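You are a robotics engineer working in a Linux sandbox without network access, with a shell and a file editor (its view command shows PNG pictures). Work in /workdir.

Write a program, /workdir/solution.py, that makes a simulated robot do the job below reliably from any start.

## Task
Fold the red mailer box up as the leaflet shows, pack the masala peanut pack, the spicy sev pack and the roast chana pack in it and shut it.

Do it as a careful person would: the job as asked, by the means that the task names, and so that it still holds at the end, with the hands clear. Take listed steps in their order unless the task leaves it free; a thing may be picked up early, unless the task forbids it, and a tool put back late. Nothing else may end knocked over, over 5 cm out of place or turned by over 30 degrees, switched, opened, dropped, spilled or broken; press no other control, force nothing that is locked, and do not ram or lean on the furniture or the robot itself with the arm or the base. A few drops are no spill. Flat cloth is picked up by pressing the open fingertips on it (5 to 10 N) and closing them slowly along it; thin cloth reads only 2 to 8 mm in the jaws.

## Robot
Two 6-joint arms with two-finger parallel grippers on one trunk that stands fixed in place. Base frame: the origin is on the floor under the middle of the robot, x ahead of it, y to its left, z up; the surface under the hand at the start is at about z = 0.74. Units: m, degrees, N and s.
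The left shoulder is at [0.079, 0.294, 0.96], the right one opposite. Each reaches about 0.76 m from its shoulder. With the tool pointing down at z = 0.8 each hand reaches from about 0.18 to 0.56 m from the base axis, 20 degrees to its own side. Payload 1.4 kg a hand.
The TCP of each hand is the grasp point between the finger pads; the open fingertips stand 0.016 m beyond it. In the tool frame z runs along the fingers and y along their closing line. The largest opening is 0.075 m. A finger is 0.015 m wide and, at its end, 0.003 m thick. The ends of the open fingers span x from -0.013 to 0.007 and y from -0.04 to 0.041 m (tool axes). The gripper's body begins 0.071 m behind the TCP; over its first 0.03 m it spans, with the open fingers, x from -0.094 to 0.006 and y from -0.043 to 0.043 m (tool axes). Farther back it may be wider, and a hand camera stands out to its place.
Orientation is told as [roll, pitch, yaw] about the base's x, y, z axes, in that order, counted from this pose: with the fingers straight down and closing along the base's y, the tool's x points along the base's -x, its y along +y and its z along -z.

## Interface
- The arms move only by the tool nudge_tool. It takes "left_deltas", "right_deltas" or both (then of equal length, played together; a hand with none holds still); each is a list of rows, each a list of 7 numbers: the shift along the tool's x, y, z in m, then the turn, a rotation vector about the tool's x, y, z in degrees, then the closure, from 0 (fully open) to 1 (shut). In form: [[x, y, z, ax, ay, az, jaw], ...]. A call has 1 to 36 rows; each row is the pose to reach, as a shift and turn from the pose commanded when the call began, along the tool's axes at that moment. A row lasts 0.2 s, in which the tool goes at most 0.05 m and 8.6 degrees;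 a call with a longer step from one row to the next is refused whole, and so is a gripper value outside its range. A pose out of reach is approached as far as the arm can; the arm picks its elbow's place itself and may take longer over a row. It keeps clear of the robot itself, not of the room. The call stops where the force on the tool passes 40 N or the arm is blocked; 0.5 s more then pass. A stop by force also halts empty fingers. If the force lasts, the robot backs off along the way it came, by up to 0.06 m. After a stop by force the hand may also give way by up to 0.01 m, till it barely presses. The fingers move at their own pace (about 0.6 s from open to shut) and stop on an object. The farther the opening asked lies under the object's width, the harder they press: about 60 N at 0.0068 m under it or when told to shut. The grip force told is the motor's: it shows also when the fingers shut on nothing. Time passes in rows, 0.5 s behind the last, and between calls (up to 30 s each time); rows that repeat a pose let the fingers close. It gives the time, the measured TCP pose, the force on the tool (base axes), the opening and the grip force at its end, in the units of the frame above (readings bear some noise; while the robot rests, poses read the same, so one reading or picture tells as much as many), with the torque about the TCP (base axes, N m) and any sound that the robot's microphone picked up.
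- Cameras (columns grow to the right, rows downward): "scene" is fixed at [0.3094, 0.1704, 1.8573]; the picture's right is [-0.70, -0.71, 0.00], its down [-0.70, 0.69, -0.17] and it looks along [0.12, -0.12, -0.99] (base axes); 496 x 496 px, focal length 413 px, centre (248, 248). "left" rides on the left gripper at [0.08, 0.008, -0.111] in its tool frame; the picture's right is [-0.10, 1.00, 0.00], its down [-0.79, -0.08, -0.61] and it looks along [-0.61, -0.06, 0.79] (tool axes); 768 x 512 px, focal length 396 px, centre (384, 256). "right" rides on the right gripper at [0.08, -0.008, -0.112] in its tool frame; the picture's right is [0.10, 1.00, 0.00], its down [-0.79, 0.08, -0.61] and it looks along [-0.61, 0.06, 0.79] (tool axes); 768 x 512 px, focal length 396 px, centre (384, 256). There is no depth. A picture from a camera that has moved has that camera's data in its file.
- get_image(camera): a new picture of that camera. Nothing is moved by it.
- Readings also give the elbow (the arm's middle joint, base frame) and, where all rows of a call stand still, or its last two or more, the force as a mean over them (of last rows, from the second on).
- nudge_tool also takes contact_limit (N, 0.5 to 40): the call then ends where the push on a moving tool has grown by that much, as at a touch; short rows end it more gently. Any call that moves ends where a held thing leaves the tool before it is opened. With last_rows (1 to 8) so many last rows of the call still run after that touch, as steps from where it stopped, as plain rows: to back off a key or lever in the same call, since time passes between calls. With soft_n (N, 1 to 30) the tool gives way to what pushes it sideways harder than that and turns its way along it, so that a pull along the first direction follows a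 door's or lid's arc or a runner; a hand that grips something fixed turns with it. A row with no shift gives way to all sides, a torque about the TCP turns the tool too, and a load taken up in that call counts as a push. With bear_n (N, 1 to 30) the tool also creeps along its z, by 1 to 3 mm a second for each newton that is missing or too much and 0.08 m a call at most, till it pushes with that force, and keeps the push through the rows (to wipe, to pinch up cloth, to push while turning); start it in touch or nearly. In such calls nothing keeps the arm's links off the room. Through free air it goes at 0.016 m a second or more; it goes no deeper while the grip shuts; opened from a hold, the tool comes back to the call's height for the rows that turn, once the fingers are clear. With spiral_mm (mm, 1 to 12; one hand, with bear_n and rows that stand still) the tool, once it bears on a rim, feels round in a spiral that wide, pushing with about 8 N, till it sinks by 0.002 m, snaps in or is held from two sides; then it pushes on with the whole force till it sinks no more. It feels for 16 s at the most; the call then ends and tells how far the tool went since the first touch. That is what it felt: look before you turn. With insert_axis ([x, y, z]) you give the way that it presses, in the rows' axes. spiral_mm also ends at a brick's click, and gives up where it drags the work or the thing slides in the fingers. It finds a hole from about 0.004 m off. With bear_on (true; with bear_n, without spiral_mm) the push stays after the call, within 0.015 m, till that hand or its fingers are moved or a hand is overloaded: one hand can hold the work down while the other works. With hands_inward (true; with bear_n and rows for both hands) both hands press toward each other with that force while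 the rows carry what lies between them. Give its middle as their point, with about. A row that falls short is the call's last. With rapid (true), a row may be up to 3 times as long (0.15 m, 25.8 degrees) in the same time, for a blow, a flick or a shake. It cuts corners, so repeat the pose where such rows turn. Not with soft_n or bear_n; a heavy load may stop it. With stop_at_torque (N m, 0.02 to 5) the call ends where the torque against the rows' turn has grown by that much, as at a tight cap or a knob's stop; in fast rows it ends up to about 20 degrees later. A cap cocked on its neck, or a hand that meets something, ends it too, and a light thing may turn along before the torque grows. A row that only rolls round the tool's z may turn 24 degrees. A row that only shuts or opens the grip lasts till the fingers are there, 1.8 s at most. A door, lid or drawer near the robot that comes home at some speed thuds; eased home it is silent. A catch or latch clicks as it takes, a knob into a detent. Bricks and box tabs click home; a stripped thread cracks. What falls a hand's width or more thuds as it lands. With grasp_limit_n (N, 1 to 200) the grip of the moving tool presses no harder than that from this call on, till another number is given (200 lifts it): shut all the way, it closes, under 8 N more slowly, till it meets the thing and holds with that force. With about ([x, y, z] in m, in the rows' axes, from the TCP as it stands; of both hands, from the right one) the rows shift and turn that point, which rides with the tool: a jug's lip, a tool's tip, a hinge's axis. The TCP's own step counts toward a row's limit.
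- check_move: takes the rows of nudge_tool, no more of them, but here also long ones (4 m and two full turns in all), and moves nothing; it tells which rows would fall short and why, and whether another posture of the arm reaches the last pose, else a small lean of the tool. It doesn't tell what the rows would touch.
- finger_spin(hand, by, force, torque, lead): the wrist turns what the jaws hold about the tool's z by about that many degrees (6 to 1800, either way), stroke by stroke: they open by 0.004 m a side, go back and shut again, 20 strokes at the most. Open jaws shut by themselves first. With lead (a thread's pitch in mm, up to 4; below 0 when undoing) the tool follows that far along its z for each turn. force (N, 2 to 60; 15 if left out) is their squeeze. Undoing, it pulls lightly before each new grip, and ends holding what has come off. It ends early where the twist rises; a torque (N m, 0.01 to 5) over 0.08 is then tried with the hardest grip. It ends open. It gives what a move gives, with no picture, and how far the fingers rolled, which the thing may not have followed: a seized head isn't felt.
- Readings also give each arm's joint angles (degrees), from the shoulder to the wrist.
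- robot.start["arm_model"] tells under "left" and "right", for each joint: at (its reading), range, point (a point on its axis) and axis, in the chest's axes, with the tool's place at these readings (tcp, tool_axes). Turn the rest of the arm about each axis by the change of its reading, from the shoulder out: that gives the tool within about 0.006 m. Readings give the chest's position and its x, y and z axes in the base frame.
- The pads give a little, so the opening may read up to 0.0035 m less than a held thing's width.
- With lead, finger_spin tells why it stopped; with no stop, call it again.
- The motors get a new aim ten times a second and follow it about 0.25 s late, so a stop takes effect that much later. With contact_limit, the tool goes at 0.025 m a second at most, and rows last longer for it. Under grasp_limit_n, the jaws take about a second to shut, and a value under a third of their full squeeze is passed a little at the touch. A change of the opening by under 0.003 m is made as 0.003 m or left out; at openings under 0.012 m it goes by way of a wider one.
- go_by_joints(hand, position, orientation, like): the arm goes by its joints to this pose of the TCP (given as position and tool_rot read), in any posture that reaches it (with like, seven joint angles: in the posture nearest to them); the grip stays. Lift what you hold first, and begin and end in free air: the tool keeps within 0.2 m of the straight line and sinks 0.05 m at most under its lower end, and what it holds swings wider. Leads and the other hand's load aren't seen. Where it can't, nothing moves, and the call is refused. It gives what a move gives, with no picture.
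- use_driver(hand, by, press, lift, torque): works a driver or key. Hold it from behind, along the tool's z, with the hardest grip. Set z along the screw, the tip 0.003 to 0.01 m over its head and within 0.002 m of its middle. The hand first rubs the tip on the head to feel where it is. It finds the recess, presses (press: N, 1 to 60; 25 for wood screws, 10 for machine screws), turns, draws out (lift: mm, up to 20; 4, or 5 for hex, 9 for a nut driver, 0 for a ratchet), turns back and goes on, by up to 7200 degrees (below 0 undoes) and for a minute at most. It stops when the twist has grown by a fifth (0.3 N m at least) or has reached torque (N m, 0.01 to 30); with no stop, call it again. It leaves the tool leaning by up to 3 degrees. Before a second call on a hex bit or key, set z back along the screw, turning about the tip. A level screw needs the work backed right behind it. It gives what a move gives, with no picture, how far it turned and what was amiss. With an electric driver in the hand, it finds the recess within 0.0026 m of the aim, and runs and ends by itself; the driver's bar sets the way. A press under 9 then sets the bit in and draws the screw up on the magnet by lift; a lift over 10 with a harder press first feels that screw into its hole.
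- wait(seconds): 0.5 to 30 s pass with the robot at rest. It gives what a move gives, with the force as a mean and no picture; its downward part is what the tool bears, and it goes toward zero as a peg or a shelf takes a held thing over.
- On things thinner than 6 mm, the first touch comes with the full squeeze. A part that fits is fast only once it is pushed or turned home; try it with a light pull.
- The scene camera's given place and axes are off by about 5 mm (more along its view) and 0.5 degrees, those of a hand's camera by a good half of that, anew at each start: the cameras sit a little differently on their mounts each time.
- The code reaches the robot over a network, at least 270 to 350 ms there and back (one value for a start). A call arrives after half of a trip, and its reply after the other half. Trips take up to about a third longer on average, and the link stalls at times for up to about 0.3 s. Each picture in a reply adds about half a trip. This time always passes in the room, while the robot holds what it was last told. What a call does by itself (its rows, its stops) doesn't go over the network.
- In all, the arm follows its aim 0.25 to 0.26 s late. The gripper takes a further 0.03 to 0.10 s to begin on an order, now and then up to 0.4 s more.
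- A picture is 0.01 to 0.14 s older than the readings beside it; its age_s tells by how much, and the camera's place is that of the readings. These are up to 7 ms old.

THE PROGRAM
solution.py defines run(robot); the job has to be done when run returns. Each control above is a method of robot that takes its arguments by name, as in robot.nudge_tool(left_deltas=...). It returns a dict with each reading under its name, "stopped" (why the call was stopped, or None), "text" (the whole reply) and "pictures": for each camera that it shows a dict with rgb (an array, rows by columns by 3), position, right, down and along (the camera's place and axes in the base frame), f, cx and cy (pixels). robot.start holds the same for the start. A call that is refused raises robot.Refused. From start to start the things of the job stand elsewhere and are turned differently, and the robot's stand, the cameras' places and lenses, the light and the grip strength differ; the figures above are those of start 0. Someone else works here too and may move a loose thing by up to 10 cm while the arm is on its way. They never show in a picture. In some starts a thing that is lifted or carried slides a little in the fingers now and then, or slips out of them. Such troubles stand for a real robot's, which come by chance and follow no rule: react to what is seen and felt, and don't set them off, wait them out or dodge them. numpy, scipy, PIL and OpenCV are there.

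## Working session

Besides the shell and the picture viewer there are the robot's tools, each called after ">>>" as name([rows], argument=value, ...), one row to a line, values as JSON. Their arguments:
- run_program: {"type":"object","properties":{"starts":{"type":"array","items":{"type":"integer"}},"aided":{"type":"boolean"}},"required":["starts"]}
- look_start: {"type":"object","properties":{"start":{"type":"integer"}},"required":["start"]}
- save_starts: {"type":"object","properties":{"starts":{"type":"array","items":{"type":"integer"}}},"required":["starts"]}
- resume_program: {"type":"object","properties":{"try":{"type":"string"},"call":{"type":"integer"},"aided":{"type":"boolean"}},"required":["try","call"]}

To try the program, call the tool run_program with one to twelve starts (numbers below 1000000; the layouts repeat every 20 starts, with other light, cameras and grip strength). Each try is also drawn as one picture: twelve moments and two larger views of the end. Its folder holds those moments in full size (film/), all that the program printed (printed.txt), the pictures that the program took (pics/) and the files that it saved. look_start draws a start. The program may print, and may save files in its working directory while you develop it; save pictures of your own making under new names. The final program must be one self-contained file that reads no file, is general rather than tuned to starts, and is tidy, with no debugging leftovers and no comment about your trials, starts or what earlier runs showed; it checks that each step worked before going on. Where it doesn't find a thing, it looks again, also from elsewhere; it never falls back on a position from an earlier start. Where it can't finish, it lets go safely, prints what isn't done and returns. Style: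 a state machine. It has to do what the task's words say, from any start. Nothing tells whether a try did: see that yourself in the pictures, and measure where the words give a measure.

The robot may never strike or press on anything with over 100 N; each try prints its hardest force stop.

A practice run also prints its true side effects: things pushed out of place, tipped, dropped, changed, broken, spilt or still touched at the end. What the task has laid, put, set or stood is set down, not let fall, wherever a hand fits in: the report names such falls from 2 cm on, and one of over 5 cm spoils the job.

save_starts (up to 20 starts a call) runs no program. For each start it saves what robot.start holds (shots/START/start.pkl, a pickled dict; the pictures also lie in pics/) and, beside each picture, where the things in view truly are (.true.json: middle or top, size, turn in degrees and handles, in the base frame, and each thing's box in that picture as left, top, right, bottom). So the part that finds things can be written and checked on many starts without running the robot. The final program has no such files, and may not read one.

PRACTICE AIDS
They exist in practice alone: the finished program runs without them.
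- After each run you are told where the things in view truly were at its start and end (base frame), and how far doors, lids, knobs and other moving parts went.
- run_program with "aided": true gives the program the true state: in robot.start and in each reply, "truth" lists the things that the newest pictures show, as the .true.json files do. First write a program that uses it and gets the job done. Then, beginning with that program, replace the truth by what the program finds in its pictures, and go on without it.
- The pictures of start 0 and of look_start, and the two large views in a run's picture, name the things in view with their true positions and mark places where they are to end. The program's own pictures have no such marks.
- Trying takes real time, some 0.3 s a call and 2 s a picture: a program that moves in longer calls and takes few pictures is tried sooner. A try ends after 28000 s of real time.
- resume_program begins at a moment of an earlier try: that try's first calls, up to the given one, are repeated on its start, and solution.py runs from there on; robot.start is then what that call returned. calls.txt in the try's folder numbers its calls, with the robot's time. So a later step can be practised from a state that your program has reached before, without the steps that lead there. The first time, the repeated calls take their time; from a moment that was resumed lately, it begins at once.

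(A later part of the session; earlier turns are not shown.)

```bash
cd /workdir; ls; ls dev; wc -l dev/*.py
```

```text
dev
last
pics
runs
shots
solution.py
start0
a1.py
a2.py
a3.py
a4.py
a5.py
a6.py
a7.py
b1.py
base.py
beg.py
box.py
crop.py
dbg.py
dry.py
e1.py
e10.py
e12.py
e13.py
e14.py
e15.py
e16.py
e17.py
e18.py
e19.py
e2.py
e20.py
e21.py
e22.py
e3.py
e4.py
e5.py
e6.py
e7.py
e8.py
e9.py
fold.py
geo.py
kin.py
lg.sh
lib.py
mk.sh
mont.py
ov.py
side.py
steps.py
steps_old.py
vis.py
   27 dev/a1.py
   24 dev/a2.py
   17 dev/a3.py
    4 dev/a4.py
   29 dev/a5.py
   25 dev/a6.py
   25 dev/a7.py
    9 dev/b1.py
  109 dev/base.py
    8 dev/beg.py
   43 dev/box.py
    8 dev/crop.py
   28 dev/dbg.py
   60 dev/dry.py
   18 dev/e1.py
   23 dev/e10.py
   22 dev/e12.py
   36 dev/e13.py
   36 dev/e14.py
   32 dev/e15.py
   22 dev/e16.py
   22 dev/e17.py
   23 dev/e18.py
   22 dev/e19.py
   21 dev/e2.py
   25 dev/e20.py
   21 dev/e21.py
   18 dev/e22.py
   22 dev/e3.py
   28 dev/e4.py
   26 dev/e5.py
   16 dev/e6.py
   19 dev/e7.py
   23 dev/e8.py
   16 dev/e9.py
  106 dev/fold.py
   92 dev/geo.py
   64 dev/kin.py
  150 dev/lib.py
   16 dev/mont.py
   25 dev/ov.py
   28 dev/side.py
   45 dev/steps.py
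   72 dev/steps_old.py
   14 dev/vis.py
 1519 total
```

```bash
cd /workdir; cat dev/lib.py dev/box.py
```

```text
import numpy as np
from scipy.spatial.transform import Rotation

# Lengths are in mm and angles in degrees throughout; only the calls to the robot use metres.
HANDS=('left','right')
SIDE={'left':1,'right':-1}
TABLE=740.0
EX,EY,EZ=np.eye(3)
PAD=37.5                                                   # half the largest opening
TIP=np.array([0,0,16.0])
DOWN=np.diag([-1.0,1,-1])
JOINT_LOW=np.array([-148,-88,2,-88,2,-118.0])
JOINT_HIGH=np.array([173,118,175,88,178,118.0])
JOINT_STIFFNESS=np.array([80,80,80,10,10,10.0])*1000      # N mm per radian

def vec(*a): return np.array(a,float)
def sind(a): return np.sin(np.radians(a))
def cosd(a): return np.cos(np.radians(a))
def unit(v): return v/np.linalg.norm(v)
def turn(v):
    """Rotation matrix of a rotation vector in degrees."""
    t=np.linalg.norm(v)
    if t<1e-9: return np.eye(3)
    K=np.array([[0,-v[2],v[1]],[v[2],0,-v[0]],[-v[1],v[0],0]])/t
    return np.eye(3)+sind(t)*K+(1-cosd(t))*K@K
def rot(axis,angle): return turn(unit(np.asarray(axis,float))*angle)
def turn_of(R): return Rotation.from_matrix(R).as_rotvec(degrees=True)
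def tool(az,el,roll=0):
    """Fingers towards azimuth az, el below level; at roll 0 they close level and the camera is behind."""
    return rot(EZ,az)@rot(EY,el-90)@DOWN@rot(EZ,roll)

def forward(hand,q):
    """TCP, tool axes, and a point and the axis of each joint."""
    s=SIDE[hand]; u=vec(cosd(q[0]),-s*sind(q[0]),0); n=np.cross(EZ,u)
    d=lambda a:sind(a)*u+cosd(a)*EZ
    foot=vec(60,300*s,960); shoulder=foot+20*u; elbow=shoulder+264*d(q[1])
    a=q[1]+q[2]; bend=elbow+245*d(a)+60*d(a-90)
    wrist=bend+74*d(a+q[3]); up=d(a+q[3]-90)
    z=rot(s*up,q[4]-90)@d(a+q[3]); x=rot(-s*z,q[5])@-up
    return (wrist+166*z+44*x,np.c_[x,np.cross(z,x),z],
            np.array([foot,shoulder,elbow,bend,wrist,wrist]),np.array([-s*EZ,n,n,n,s*up,-s*z]))

def inverse(hand,p,R):
    """Joint angles for a pose of the TCP, or None when it is too far."""
    s=SIDE[hand]; z=R[:,2]; W=p+R@vec(-44,0,-166)-vec(60,300*s,960)
    az=np.arctan2(W[1],W[0]); u=vec(np.cos(az),np.sin(az),0)
    pitch=np.arctan2(-z[2],z@u)
    r=W@u-20-74*np.cos(pitch); h=W[2]+74*np.sin(pitch)
    upper,fore,D=264,np.hypot(245,60),np.hypot(r,h)
    if not 30<D<upper+fore: return None
    a1=np.arctan2(h,r)+np.arccos((upper**2+D*D-fore**2)/(2*upper*D))
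    a2=np.arctan2(h-upper*np.sin(a1),r-upper*np.cos(a1))-np.arctan2(60,245)
    x0=-(np.sin(pitch)*u+np.cos(pitch)*EZ)
    return np.degrees([-s*az,np.pi/2-a1,a1-a2,pitch+a2,np.pi/2+s*np.arcsin(np.clip(z@np.cross(EZ,u),-1,1)),
                       -s*np.arctan2(np.cross(x0,R[:,0])@z,x0@R[:,0])])

def margin(hand,p,R):
    """Degrees left to the nearest joint limit."""
    q=inverse(hand,p,R)
    return -99.0 if q is None else float(np.minimum(q-JOINT_LOW,JOINT_HIGH-q).min())

class Aim:
    """Where a point of the tool is to be, how the tool is turned, and what it pushes with."""
    def __init__(self,point,R,at=TIP,push=(0,0,0),jaw=None,st=None,step=None):
        self.point,self.R,self.at,self.push,self.jaw,self.step=vec(*point),R,vec(*at),vec(*push),jaw,step
        self.st=st
    @property
    def tcp(self): return self.point-self.R@self.at
    def but(self,**change):
        new=Aim(self.point,self.R,self.at,self.push,self.jaw,self.st)
        for name,value in change.items(): setattr(new,name,vec(*value) if name in('point','at','push') else value)
        return new

class Trouble(Exception):
    """A step did not go as planned."""

class Arms:
    def __init__(self,robot):
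        self.robot=robot; self.reading=robot.start
        self.sent={h:self.pose(h) for h in HANDS}
        self.jaw={h:float(np.clip(1-self.width(h)/75,0,1)) for h in HANDS}
        self.aim={h:Aim(self.sent[h][0],self.sent[h][1],(0,0,0)) for h in HANDS}
    def pose(self,hand):
        R=Rotation.from_euler('xyz',self.reading[hand+'_tool_rot'],degrees=True).as_matrix()@DOWN
        return vec(*self.reading[hand+'_position'])*1000,R
    def width(self,hand): return self.reading[hand+'_grip_width']*1000
    def where(self,hand,at=None):
        p,R=self.pose(hand); return p+R@(self.aim[hand].at if at is None else at)
    def command(self,hand,aim):
        """The pose to ask for, so that the soft joints give way to the aim under its push."""
        p,R=aim.tcp,aim.R
        q=inverse(hand,p,R)
        if q is None or not aim.push.any(): return p,R
        _,_,points,axes=forward(hand,q)
        torque=np.cross(axes,aim.point-points)@aim.push
        p1,R1,_,_=forward(hand,q+np.degrees(torque/JOINT_STIFFNESS))
        return p1,R1
    def force(self,hand):
        """What the aimed point pushes with, from how far the joints give way."""
        q,qc=inverse(hand,*self.pose(hand)),inverse(hand,*self.sent[hand])
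        if q is None or qc is None: return np.zeros(3)
        _,_,points,axes=forward(hand,q); trust=vec(.25,.15,.15,1,1,1)
        J=np.cross(axes,self.where(hand)-points)
        return np.linalg.lstsq(J*trust[:,None],JOINT_STIFFNESS*np.radians(qc-q)*trust,rcond=None)[0]
    def move(self,hand,*aims,**how): return self.play({hand:aims},**how)
    def play(self,paths,step=40,bend=8,rest=0,tag='',**options):
        """Take the hands through their aims, side by side, in rows of at most step mm and bend degrees."""
        rows={}
        for hand,aims in paths.items():
            rows[hand]=[]; (p0,R0),j0=self.sent[hand],self.jaw[hand]
            for aim in aims:
                p,R=self.command(hand,aim); jaw=j0 if aim.jaw is None else aim.jaw; v=turn_of(R0.T@R)
                n=max(1,int(np.ceil(np.linalg.norm(p-p0)/(aim.step or step))),int(np.ceil(np.linalg.norm(v)/bend)))
                rows[hand]+=[(p0+(p-p0)*k/n,R0@turn(v*k/n),j0+(jaw-j0)*k/n) for k in range(1,n+1)]
                p0,R0,j0=p,R,jaw
            self.aim[hand]=aims[-1]
        count=max(map(len,rows.values()))+rest
        for hand in rows: rows[hand]+=rows[hand][-1:]*(count-len(rows[hand]))
        for first in range(0,count,36):
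            call=dict(options)
            for hand in rows:
                p0,R0=self.sent[hand]
                call[hand+'_deltas']=[[*map(float,R0.T@(p-p0)/1000),*map(float,turn_of(R0.T@R)),float(jaw)] for p,R,jaw in rows[hand][first:first+36]]
            self.reading=reply=self.robot.nudge_tool(**call)
            short=[key for key in reply if 'reach' in key]
            for hand in rows:
                p,R,self.jaw[hand]=rows[hand][min(first+36,count)-1]
                self.sent[hand]=self.pose(hand) if reply['stopped'] or any(key.startswith(hand) for key in short) else (p,R)
            show(self,rows,tag)
            if reply['stopped'] or short: raise Trouble(reply['stopped'] or '; '.join(f'{k}: {reply[k]}' for k in short))
        return reply
    def settle(self,hand):
        """Command the pose that the hand has, so that all later shifts count from a known pose."""
        p,R=self.pose(hand)
        angles=Rotation.from_matrix(R@DOWN).as_euler('xyz',degrees=True)
        self.reading=self.robot.go_by_joints(hand=hand,position=[*map(float,p/1000)],orientation=[*map(float,angles)])
        self.sent[hand]=(p,R)
    def swing(self,**goals):
        """Free moves along straight lines in the joints."""
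        paths={}
        for hand,aims in goals.items():
            q0=inverse(hand,*self.sent[hand]); paths[hand]=[]
            for aim in aims:
                q=inverse(hand,aim.tcp,aim.R)
                if q is None: raise Trouble(f'the {hand} hand cannot reach {aim.point.round()}')
                p0,R0=forward(hand,q0)[:2]
                n=int(np.ceil(max(np.linalg.norm(aim.tcp-p0)/38,np.linalg.norm(turn_of(R0.T@aim.R))/7.4,np.abs(q-q0).max()/10,1)))
                paths[hand]+=[Aim(*forward(hand,q0+(q-q0)*k/n)[:2],at=(0,0,0),jaw=aim.jaw) for k in range(1,n)]+[aim]
                q0=q
        return self.play(paths,step=49,bend=8.5,tag='swing')
# ---------------------------------------------------------------- the box (mm; X to the lid, Y to the left)
CARD=2.7
def _both(half): return half+[(x,-y) for x,y in half[::-1]]
def _panels():
    notch=[(-121.6+10*np.sin(t),10*np.cos(t)) for t in np.linspace(0,1.3,4)]
    corner=[(264+25*np.sin(t),52+25*np.cos(t)) for t in np.linspace(0,np.pi/2,5)]
    P={'base':(None,None,_both([(-56.4,93.2),(56.4,93.2)])),
       'front':('base',(0,-56.4),_both([(-56.4,89.8),(-121.6,89.8)]+notch)),
       'back':('base',(0,56.4),_both([(56.4,89.8),(121.7,89.8)])),
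       'lid':('back',(0,121.7),_both([(121.7,81.6),(230.7,81.6)])),
       'tuck':('lid',(0,230.7),_both([(230.7,77)]+corner))}
    ear=[(60,89.8),(60,139),(63,142),(104,142),(117.3,118),(119.5,89.8)]
    wing=[(123,81.6),(127,100),(136,114),(150,126),(170,137),(203,137),(222,81.6)]
    for s,n in ((1,'L'),(-1,'R')):
        m=lambda poly,k=1:[(k*x,s*y) for x,y in poly]
        P['fear'+n]=('front',(1,s*89.8),m(ear,-1))
        P['bear'+n]=('back',(1,s*89.8),m(ear))
        P['wing'+n]=('lid',(1,s*81.6),m(wing))
        P['outer'+n]=('base',(1,s*93.2),m([(-58.2,93.2),(-58.2,158.3),(58.2,158.3),(58.2,93.2)]))
        P['top'+n]=('outer'+n,(1,s*158.3),m([(-54,158.3),(-54,165.3),(54,165.3),(54,158.3)]))
        P['inner'+n]=('top'+n,(1,s*165.3),m([(-54,165.3),(-51,228.3),(51,228.3),(54,165.3)]))
    return P
PANELS=_panels()
def fold(angles):
    """For each panel the turn and shift that take its flat coordinates to the box frame."""
    T={'base':(np.eye(3),np.zeros(3))}
    for name,(parent,hinge,_) in PANELS.items():
        if parent:
            out=np.eye(3)[hinge[0]]*np.sign(hinge[1]); at=out*abs(hinge[1])+[0,0,CARD/2]
            R=rot(np.cross(out,[0,0,1]),angles.get(name,0)); Rp,tp=T[parent]
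            T[name]=(Rp@R,tp+Rp@(at-R@at))
    return T
def spot(angles,name,x,y,z=0):
    R,t=fold(angles)[name]; return R@vec(x,y,z)+t
class Box:
    """Where the box stands and how far each crease is folded."""
    def __init__(self,x,y,yaw):
        self.angles={}; self.place(x,y,yaw)
    def place(self,x,y,yaw): self.origin,self.yaw,self.R=vec(x,y,TABLE),yaw,rot(EZ,yaw)
    def world(self,p): return self.origin+self.R@vec(*p)
    def local(self,p): return self.R.T@(p-self.origin)
    def aim(self,point,R,at=TIP,push=(0,0,0),jaw=None,st=None,step=None):
        return Aim(self.world(point),self.R@R,at,self.R@vec(*push),jaw,st,step)
```

```bash
cd /workdir; cat dev/dbg.py dev/steps.py dev/fold.py dev/side.py dev/beg.py dev/a4.py dev/b1.py dev/mk.sh dev/lg.sh
```

```text
np.set_printoptions(precision=1,suppress=True,linewidth=200)
A=np.array
_LOG=open('log.txt','w')
def log(*a): print(*a,file=_LOG); _LOG.flush()
CTX={}
def show(s,hs,tag):
    r=s.reading; b=CTX.get('box')
    for h in hs:
        if tag=='swing' or tag in CTX.get('mute',()): continue
        w=s.where(h); e=w-s.aim[h].point; F=s.force(h)
        if b: w=b.local(w); e=b.R.T@e; F=b.R.T@F
        log(f"t{r['time']:.0f} {tag} {h[0]} at{w} e{e} F{F} w{s.width(h):.1f}")
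    ex={k:v for k,v in r.items() if not any(k==h+'_'+x for h in HANDS for x in ('position','tool_rot','wrist_force','wrist_torque','grip_width','grip_force','joint angles','elbow')) and k not in('text','time','truth','pictures','chest position','chest axes') and 'allow a turn' not in k and 'mean force' not in k and v}
    if ex: log('   ',ex)
TN={'front wall':'front','back wall':'back','lid':'lid','tuck flap':'tuck'}
for _s,_n in(('left','L'),('right','R')):
    for _a,_b in(('front ear','fear'),('back ear','bear'),('outer wall','outer'),('wall top','top'),('inner wall','inner'),('lid wing','wing')): TN[f'{_s} {_a}']=_b+_n
def peek(arms,box,cam='scene',name=None,keep=True):
    import pickle
    r=arms.robot.get_image(camera=cam); T=r.get('truth') or []
    if name: pickle.dump({'pic':r['pictures'][cam],'truth':T,'read':{k:v for k,v in arms.reading.items() if k not in('pictures','arm_model')}},open(f'{name}_{cam}.pkl','wb'))
    ang={TN[t['name'][15:]]:t['now'] for t in T if 'now' in t}
    b=[t for t in T if t['name']=='red mailer box']
    if keep:
        box.angles.update(ang)
        if b: box.place(b[0]['centre'][0]*1000,b[0]['centre'][1]*1000,(b[0]['yaw']+270)%360-180 if abs(((b[0]['yaw']+90-box.yaw)+180)%360-180)<90 else (b[0]['yaw']+90)%360-180)
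    if T and 'see' not in CTX.get('mute',()): log('  SEE',name or '',{k:v for k,v in ang.items() if abs(v)>0.5},(b[0]['centre'],b[0]['yaw']+90,b[0]['tilt']) if b else '')
    return ang
def ease(hand,aim):
    q=inverse(hand,aim.tcp,aim.R)
    return -99 if q is None else min(margin(hand,aim.tcp,aim.R),q[2]-25)
def bearing(hand,point): return np.degrees(np.arctan2(point[1]-300*SIDE[hand],point[0]-60))
def natural(hand,points,steepest=85):
    """The steepest easy way to point at all these places."""
    az=bearing(hand,np.mean(points,0))
    for el in range(steepest,34,-5):
        R=tool(az,el)
        if min(ease(hand,Aim(p+(0,0,z),R)) for p in points for z in(0,40))>14: return R
    raise Trouble(f'the {hand} hand cannot reach')
def home(hand): return Aim((310,SIDE[hand]*(360 if hand=='left' else 200),910),tool(0 if hand=='left' else 30,80),jaw=1)
def press(arms,spots,force):
    """Set the shut fingertips down and lean on them."""
    arms.swing(**{h:[a.but(point=a.point+(0,0,45),jaw=1)] for h,a in spots.items()})
    arms.play({h:[a.but(point=a.point+(0,0,12)),a.but(point=a.point-(0,0,4),push=(0,0,-1),step=4)] for h,a in spots.items()},step=15,tag='down')
    arms.play({h:[a.but(point=arms.where(h),push=(0,0,-force))] for h,a in spots.items()},step=12,tag='press')
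def release(arms,hands,by=45):
    paths={}
    for h in hands:
        aim=arms.aim[h].but(point=arms.where(h),push=(0,0,0))
        paths[h]=[aim,aim.but(point=aim.point+(0,0,12)),aim.but(point=aim.point+(0,0,by))]
    arms.play(paths,step=20,tag='release')
def shove(arms,box,x,y,yaw,grips,force=12):
    """Slide and turn the card under two pressing fingertips."""
    start=vec(*box.origin[:2],box.yaw); goal=vec(x,y,yaw)
    poses=[Box(*(start+(goal-start)*k)) for k in np.linspace(0,1,9)]
    tracks={h:np.array([b.world((*g,CARD)) for b in poses]) for h,g in grips.items()}
    R={h:natural(h,tracks[h]) for h in grips}
    press(arms,{h:Aim(tracks[h][0],R[h]) for h in grips},force)
    paths={}
    for h,track in tracks.items():
        level=vec(0,0,arms.aim[h].point[2]-track[0][2]); way=np.gradient(track,axis=0)
        paths[h]=[Aim(p+level,R[h],push=force*(0.5*unit(v)-EZ),st={'pose':(*b.origin[:2],b.yaw)}) for p,v,b in zip(track,way,poses)]
    count=max(len(p) for p in paths.values())
    arms.play(paths,step=60,tag='shove')
    release(arms,list(grips))
    box.place(x,y,yaw)
def place(arms,box,x,y,yaw):
    for k in range(5):
        if abs(yaw-box.yaw)<7 and np.hypot(x-box.origin[0],y-box.origin[1])<12: break
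        by=np.clip(yaw-box.yaw+5*np.sign(yaw-box.yaw),-55,55)
        g=rot(EZ,-box.yaw-by/2)@vec(0,105,0)
        shove(arms,box,x,190 if box.yaw+by<60 else y,box.yaw+by,{'left':g[:2],'right':-g[:2]})
        peek(arms,box,'left')
def heading(v): return np.degrees(np.arctan2(v[1],v[0]))
def hold(arms,box,hand,point,R,force=24):
    press(arms,{hand:box.aim((*point,CARD),R)},force)
def scoop_pose(hand,box,edge,inward):
    """Ways to turn the open hand so that the pad of its outer finger faces an edge."""
    side=np.cross(EZ,inward); away=box.R.T@(box.world(edge)-vec(60,300*SIDE[hand],0))
    side*=np.sign(side@away)
    lead=np.cross(inward,side)[2]
    pose=lambda lean,tilt,yaw=0:rot(EZ,lead*yaw)@rot(np.cross(inward,EZ),lean)@tool(heading(side),90-tilt)
    return pose,vec(5,-PAD*np.sign(pose(0,0)[:,1]@inward),16)
def touch_down(arms,box,hand,point,R,at,jaw):
    arms.swing(**{hand:[box.aim(point+45*EZ,R,at,jaw=jaw)]})
    arms.move(hand,box.aim(point+12*EZ,R,at),box.aim(point-4*EZ,R,at,-EZ,step=4),step=15,rest=1,tag='touch')
    return box.local(arms.where(hand))[2]*EZ
def flick(arms,box,hand,edge,inward,panel,states,lifts,N=8):
    """Lift a lying edge by friction on one corner of a pad, so far that it stays up a little."""
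    pose,at=scoop_pose(hand,box,edge,inward); R=pose(10,24,13)
    level=touch_down(arms,box,hand,edge-14*inward,R,at,0)
    arms.move(hand,box.aim(edge+level,R,at,N*inward-1.5*EZ),step=7,tag='seat')
    met=box.local(arms.where(hand)); aims=[]
    if (met-edge)@inward>14: raise Trouble('the finger missed the edge')
    for state,T in zip(states,lifts):
        Rp,tp=fold(state)[panel]
        aims.append(box.aim(Rp@edge+tp+met-edge,pose(10+np.linalg.norm(turn_of(Rp))*0.3,24,13),at,Rp@(N*inward+T*EZ),st=state))
    arms.move(hand,*aims,step=40,tag='flick')
    here=box.local(arms.where(hand))
    arms.move(hand,box.aim(here,pose(25,24),at),box.aim(edge-40*inward+0.7*here[2]*EZ,pose(35,24),at),tag='away')
def slide_under(arms,box,hand,edge,inward,depth=26):
    pose,at=scoop_pose(hand,box,edge,inward); R=pose(52,24)
    level=touch_down(arms,box,hand,edge-20*inward,R,at,0)
    arms.move(hand,box.aim(edge+level+depth*inward,R,at,1.5*inward-0.5*EZ),step=10,tag='under')
class Crease:
    """Polar places round a crease of the base: angle from the table, distance from the crease."""
    def __init__(self,box,hand,name,along=0):
        self.box,self.name=box,name; axis,at=PANELS[name][1]
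        self.out=np.eye(3)[axis]*np.sign(at); self.hinge=self.out*abs(at)+np.eye(3)[1-axis]*along+EZ*CARD/2
        self.pose,self.pad=scoop_pose(hand,box,self.hinge,-self.out)
    def aim(self,a,r,T=0,lean=50,tilt=24,jaw=1,off=4):
        e=self.out*cosd(a)+EZ*sind(a); n=EZ*cosd(a)-self.out*sind(a)
        return self.box.aim(self.hinge+r*e-off*n,self.pose(lean,tilt),self.pad if jaw==0 else TIP,T*n,jaw,{self.name:a})
    def angle(self,arms,hand,off=4):
        d=self.box.local(arms.where(hand))-self.hinge; u,v=d@self.out,d[2]
        return np.degrees(np.arctan2(v,u)+np.arcsin(off/max(np.hypot(u,v),10)))%360
def drive(arms,hand,c,first,last,aim,T,most=12,tag='drive'):
    """Sweep a panel up to an angle, pushing harder for as long as the finger lags."""
    for k in range(4):
        arms.move(hand,*[aim(a,T) for a in np.linspace(first,last,int(abs(last-first)/12)+2)[1:]],step=18,tag=tag)
        first=c.angle(arms,hand); lag=last-first
        if lag<5 or T>=most: break
        T=min(most,T+0.16*lag)
    return T
def hold_for(arms,box,hand,sign,X,Y,lean):
    """Press on the base, leaning away from the wall on the side that sign tells."""
    pose,_=scoop_pose(hand,box,vec(X,Y,0),sign*EX)
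    hold(arms,box,hand,(X,Y),pose(lean,15))
def park(arms,*hands): arms.swing(**{h:[home(h)] for h in hands})
def raise_lid(arms,c,first,last):
    """With the lower finger deep under the tuck flap, swing the lid and the back wall up, dragging outward."""
    arms.move('left',*[c.aim(a,np.interp(a,(15,50),(172,184)),1.2,55,jaw=0) for a in np.linspace(first,last,int((last-first)/12)+1)],step=25,tag='raise')
def lift_chain(arms,box):
    hold_for(arms,box,'right',1,-30,20,30)
    flick(arms,box,'left',vec(289,20,0),-EX,'tuck',[{'back':a,'lid':b,'tuck':c} for a,b,c in ((3,5,3),(5,11,6),(6,19,8),(6,27,8))],(1,1.6,2.2,2.5))
    peek(arms,box,'left','flick')
    slide_under(arms,box,'left',vec(289,20,0),-EX,58); box.angles.update(lid=0,tuck=0)
    c=Crease(box,'left','back',20)
    raise_lid(arms,c,14,52)
    peek(arms,box,'right','up')
    arms.move('left',*[c.aim(a,r,0,52,jaw=0) for a,r in ((35,195),(20,215),(20,255))],tag='out')
    release(arms,['right']); peek(arms,box,'left','down')
def crush(arms,hand,c,first,T,forces):
    lean=lambda a:np.interp(a,(90,150),(52,30))
    T=drive(arms,hand,c,first,130,lambda a,T:c.aim(a,52,T,lean(a)),T)
    for a,more in zip((143,150,155,158,160),forces):
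        arms.move(hand,c.aim(a,52,T+more,lean(a)),step=10,tag='crush'); log('   angle',c.angle(arms,hand)); ang=peek(arms,c.box,hand,keep=False)
        if ang.get(c.name,0)>153: break
    arms.move(hand,c.aim(140,52,0,32),c.aim(115,52,0,42),c.aim(80,60,0,50).but(st={c.name:88}),c.aim(50,110).but(st=None),step=20,tag='out')
def fold_front(arms,box):
    park(arms,'right'); a=box.angles['back']
    pose,_=scoop_pose('left',box,vec(100,20,0),-EX); R=pose(5,15)
    c=Crease(box,'left','back',20); high=box.local(c.aim(a,45,off=0).point)
    arms.swing(left=[box.aim((230,20,200),pose(30,20),jaw=1),box.aim(high+(0,0,90),R)])
    arms.move('left',box.aim(high+(0,0,12),R),box.aim((*high[:2],4),R,push=(0,0,-5),step=6),tag='tip')
    f=Crease(box,'right','front',20)
    arms.swing(right=[f.aim(25,130,lean=52,jaw=0).but(st=None)])
    arms.move('right',f.aim(8,95,lean=52,jaw=0).but(st=None),f.aim(16,45,lean=52,jaw=0),step=20,tag='under')
    release(arms,['left'],60)
    hold_for(arms,box,'left',-1,20,10,36)
    T=drive(arms,'right',f,16,72,lambda a,T:f.aim(a,48,T*min(1,a/30),52,jaw=0),6)
    peek(arms,box,'right','fup')
    arms.move('right',f.aim(45,50,0,52,jaw=0),f.aim(22,70,0,52,jaw=0),f.aim(12,110,0,52,jaw=0),f.aim(12,115,0,55).but(st=None),f.aim(20,58,0,55),tag='out')
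    crush(arms,'right',f,25,T-1,(5,9,12,15,18))
    release(arms,['left'],90); peek(arms,box,'right','frest')
def fold_back(arms,box):
    c=Crease(box,'left','back',20); a=box.angles['back']
    arms.swing(left=[box.aim((230,20,220),c.pose(30,20),jaw=1),c.aim(a,275,jaw=0).but(st=None)],right=[box.aim((-100,20,150),scoop_pose('right',box,vec(0,20,0),EX)[0](20,15),jaw=1)])
    pose,_=scoop_pose('right',box,vec(-15,20,0),EX)
    arms.swing(right=[box.aim((-18,0,110),pose(0,15))])
    hold(arms,box,'right',(-18,0),pose(0,15))
    arms.move('right',arms.aim['right'].but(R=box.R@pose(32,15),st={'front':50}),tag='lean'); peek(arms,box,'right','lean',keep=False)
    arms.move('left',c.aim(a-8,245,0,55,jaw=0).but(st=None),c.aim(a-8,172,0,55,jaw=0).but(st=None),tag='under')
    raise_lid(arms,c,a,110); peek(arms,box,'left','b1')
    arms.move('left',c.aim(85,190,0,52,jaw=0),c.aim(55,200,0,52,jaw=0).but(st={'back':62}),c.aim(42,245,0,52,jaw=0).but(st=None),c.aim(38,245,0,55).but(st=None),c.aim(30,130,0,58).but(st=None),c.aim(42,58,0,58).but(st=None),tag='out')
    peek(arms,box,'left','b2')
    crush(arms,'left',c,50,5.5,(10,16,21,25,28))
    arms.move('right',arms.aim['right'].but(R=box.R@pose(0,15),st={'front':88}),tag='lean')
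    release(arms,['right'],100); peek(arms,box,'left','brest'); peek(arms,box,'right','brest')
def pointing(az,el,camera):
    """Fingers towards az and el below level, with the camera as nearly on the given side as can be."""
    z=tool(az,el)[:,2]; x=unit(camera-z*(camera@z)); return np.c_[x,np.cross(z,x),z]
def carry(arms,box,hand,grip,R,goal,lift=0):
    start=vec(*box.origin[:2],box.yaw); aims=[]
    for k in np.linspace(0,1,7)[1:]:
        b=Box(*(start+(vec(*goal)-start)*k)); aims.append(b.aim(grip+lift*EZ,R,st={'pose':(*b.origin[:2],b.yaw)}))
    arms.move(hand,*aims,step=25,bend=6,tag='carry'); box.place(*goal)
def turn_box(arms,box,goal):
    park(arms,'right'); R=tool(-90,84); grip=vec(-57,25,38)
    arms.swing(left=[box.aim((100,180,260),R),box.aim(grip+(-8,0,120),R,jaw=0.2)])
    arms.move('left',box.aim(grip+(-8,0,45),R),box.aim(grip+(-4,0,0),R),step=20,tag='down')
    arms.move('left',box.aim(grip,R,jaw=1),grasp_limit_n=25,tag='pinch'); peek(arms,box,'left')
    carry(arms,box,'left',grip,R,goal)
    arms.move('left',arms.aim['left'].but(jaw=0.5),tag='open')
    arms.move('left',box.aim(grip+(0,0,90),R),tag='up'); peek(arms,box,'left','turned')
def fold_ear(arms,box,hand,end,top=156):
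    s=SIDE[hand]; name=('bear' if end>0 else 'fear')+hand[0].upper(); H=vec(end*56.4,s*89.8,22)
    def aim(b,T=0,r=38,up=0,st=True):
        d=vec(-end*sind(b),s*cosd(b),0); n=vec(-end*cosd(b),-s*sind(b),0)
        if end>0: R=pointing(-s*np.interp(b,(-45,40,155),(100,95,58)),38,-EX)
        else: R=tool(-s*np.interp(b,(-45,40,155),(72,80,95)),46)
        return box.aim(H+r*d-4*n+up*EZ,R,push=T*n,jaw=1,st={name:b} if st else None)
    first=box.angles.get(name,-40)-22
    arms.swing(**{hand:[aim(first,0,110,60,False)]})
    arms.move(hand,aim(first,0,80,5,False),aim(first,st=False),step=25,tag='near')
    arms.move(hand,*[aim(b,3.2) for b in np.linspace(first+25,top,13)],step=18,tag='ear'); peek(arms,box,hand,name+'max',keep=False)
    arms.move(hand,aim(130),aim(100),aim(75,0,45,st=False).but(st={name:88}),aim(60,0,95,25,False),step=22,tag='out'); peek(arms,box,hand,name)
def begin(robot,pose=None):
    arms=Arms(robot); box=Box(*(pose or (424,196,-11.7))); CTX['box']=box
    b=[t for t in robot.start.get('truth',[]) if t['name']=='red mailer box']
    if b and robot.start.get('mock') and not pose: box.place(b[0]['centre'][0]*1000,b[0]['centre'][1]*1000,b[0]['yaw']+90)
    if pose and not robot.start.get('mock'):
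        for h in HANDS:
            before=arms.pose(h)[0]; arms.settle(h); log('settle',h,arms.pose(h)[0]-before,arms.reading['time'])
    return arms,box
CTX['mute']=('touch','seat','release','down','press','shove')
def run(robot):
    arms,box=begin(robot,(412,111,93))
    lift_chain(arms,box); fold_front(arms,box); fold_back(arms,box)
CTX['mute']=('touch','seat','release','down','press','shove')
def run(robot):
    arms,box=begin(robot,(410,106,90)); box.angles.update(lid=-29,front=74,back=86,bearL=-34,bearR=-34,fearL=-24,fearR=-24)
    turn_box(arms,box,(400,205,0))
    arms.swing(left=[Aim((400,440,880),tool(-60,60))])
    R=tool(90,52)
    arms.swing(right=[box.aim((-5,-140,120),R,jaw=1)])
    hold(arms,box,'right',(-5,-58),R,20)
    fold_ear(arms,box,'left',1); fold_ear(arms,box,'left',-1)
#!/bin/bash
# usage: mk.sh files... -> solution.py (lib, box, dbg, steps, fold, beg, files)
cd /workdir; cat dev/lib.py dev/box.py dev/dbg.py dev/steps.py dev/fold.py dev/side.py dev/beg.py "$@" > solution.py
#!/bin/bash
cd /workdir; R=$(ls -d runs/* | tail -1); echo $R; rm -f last; ln -s $R last
sed -E -e 's/ +/ /g' -e 's/\[ /[/g' -e "s/'//g" $R/log.txt | cut -c1-240
```

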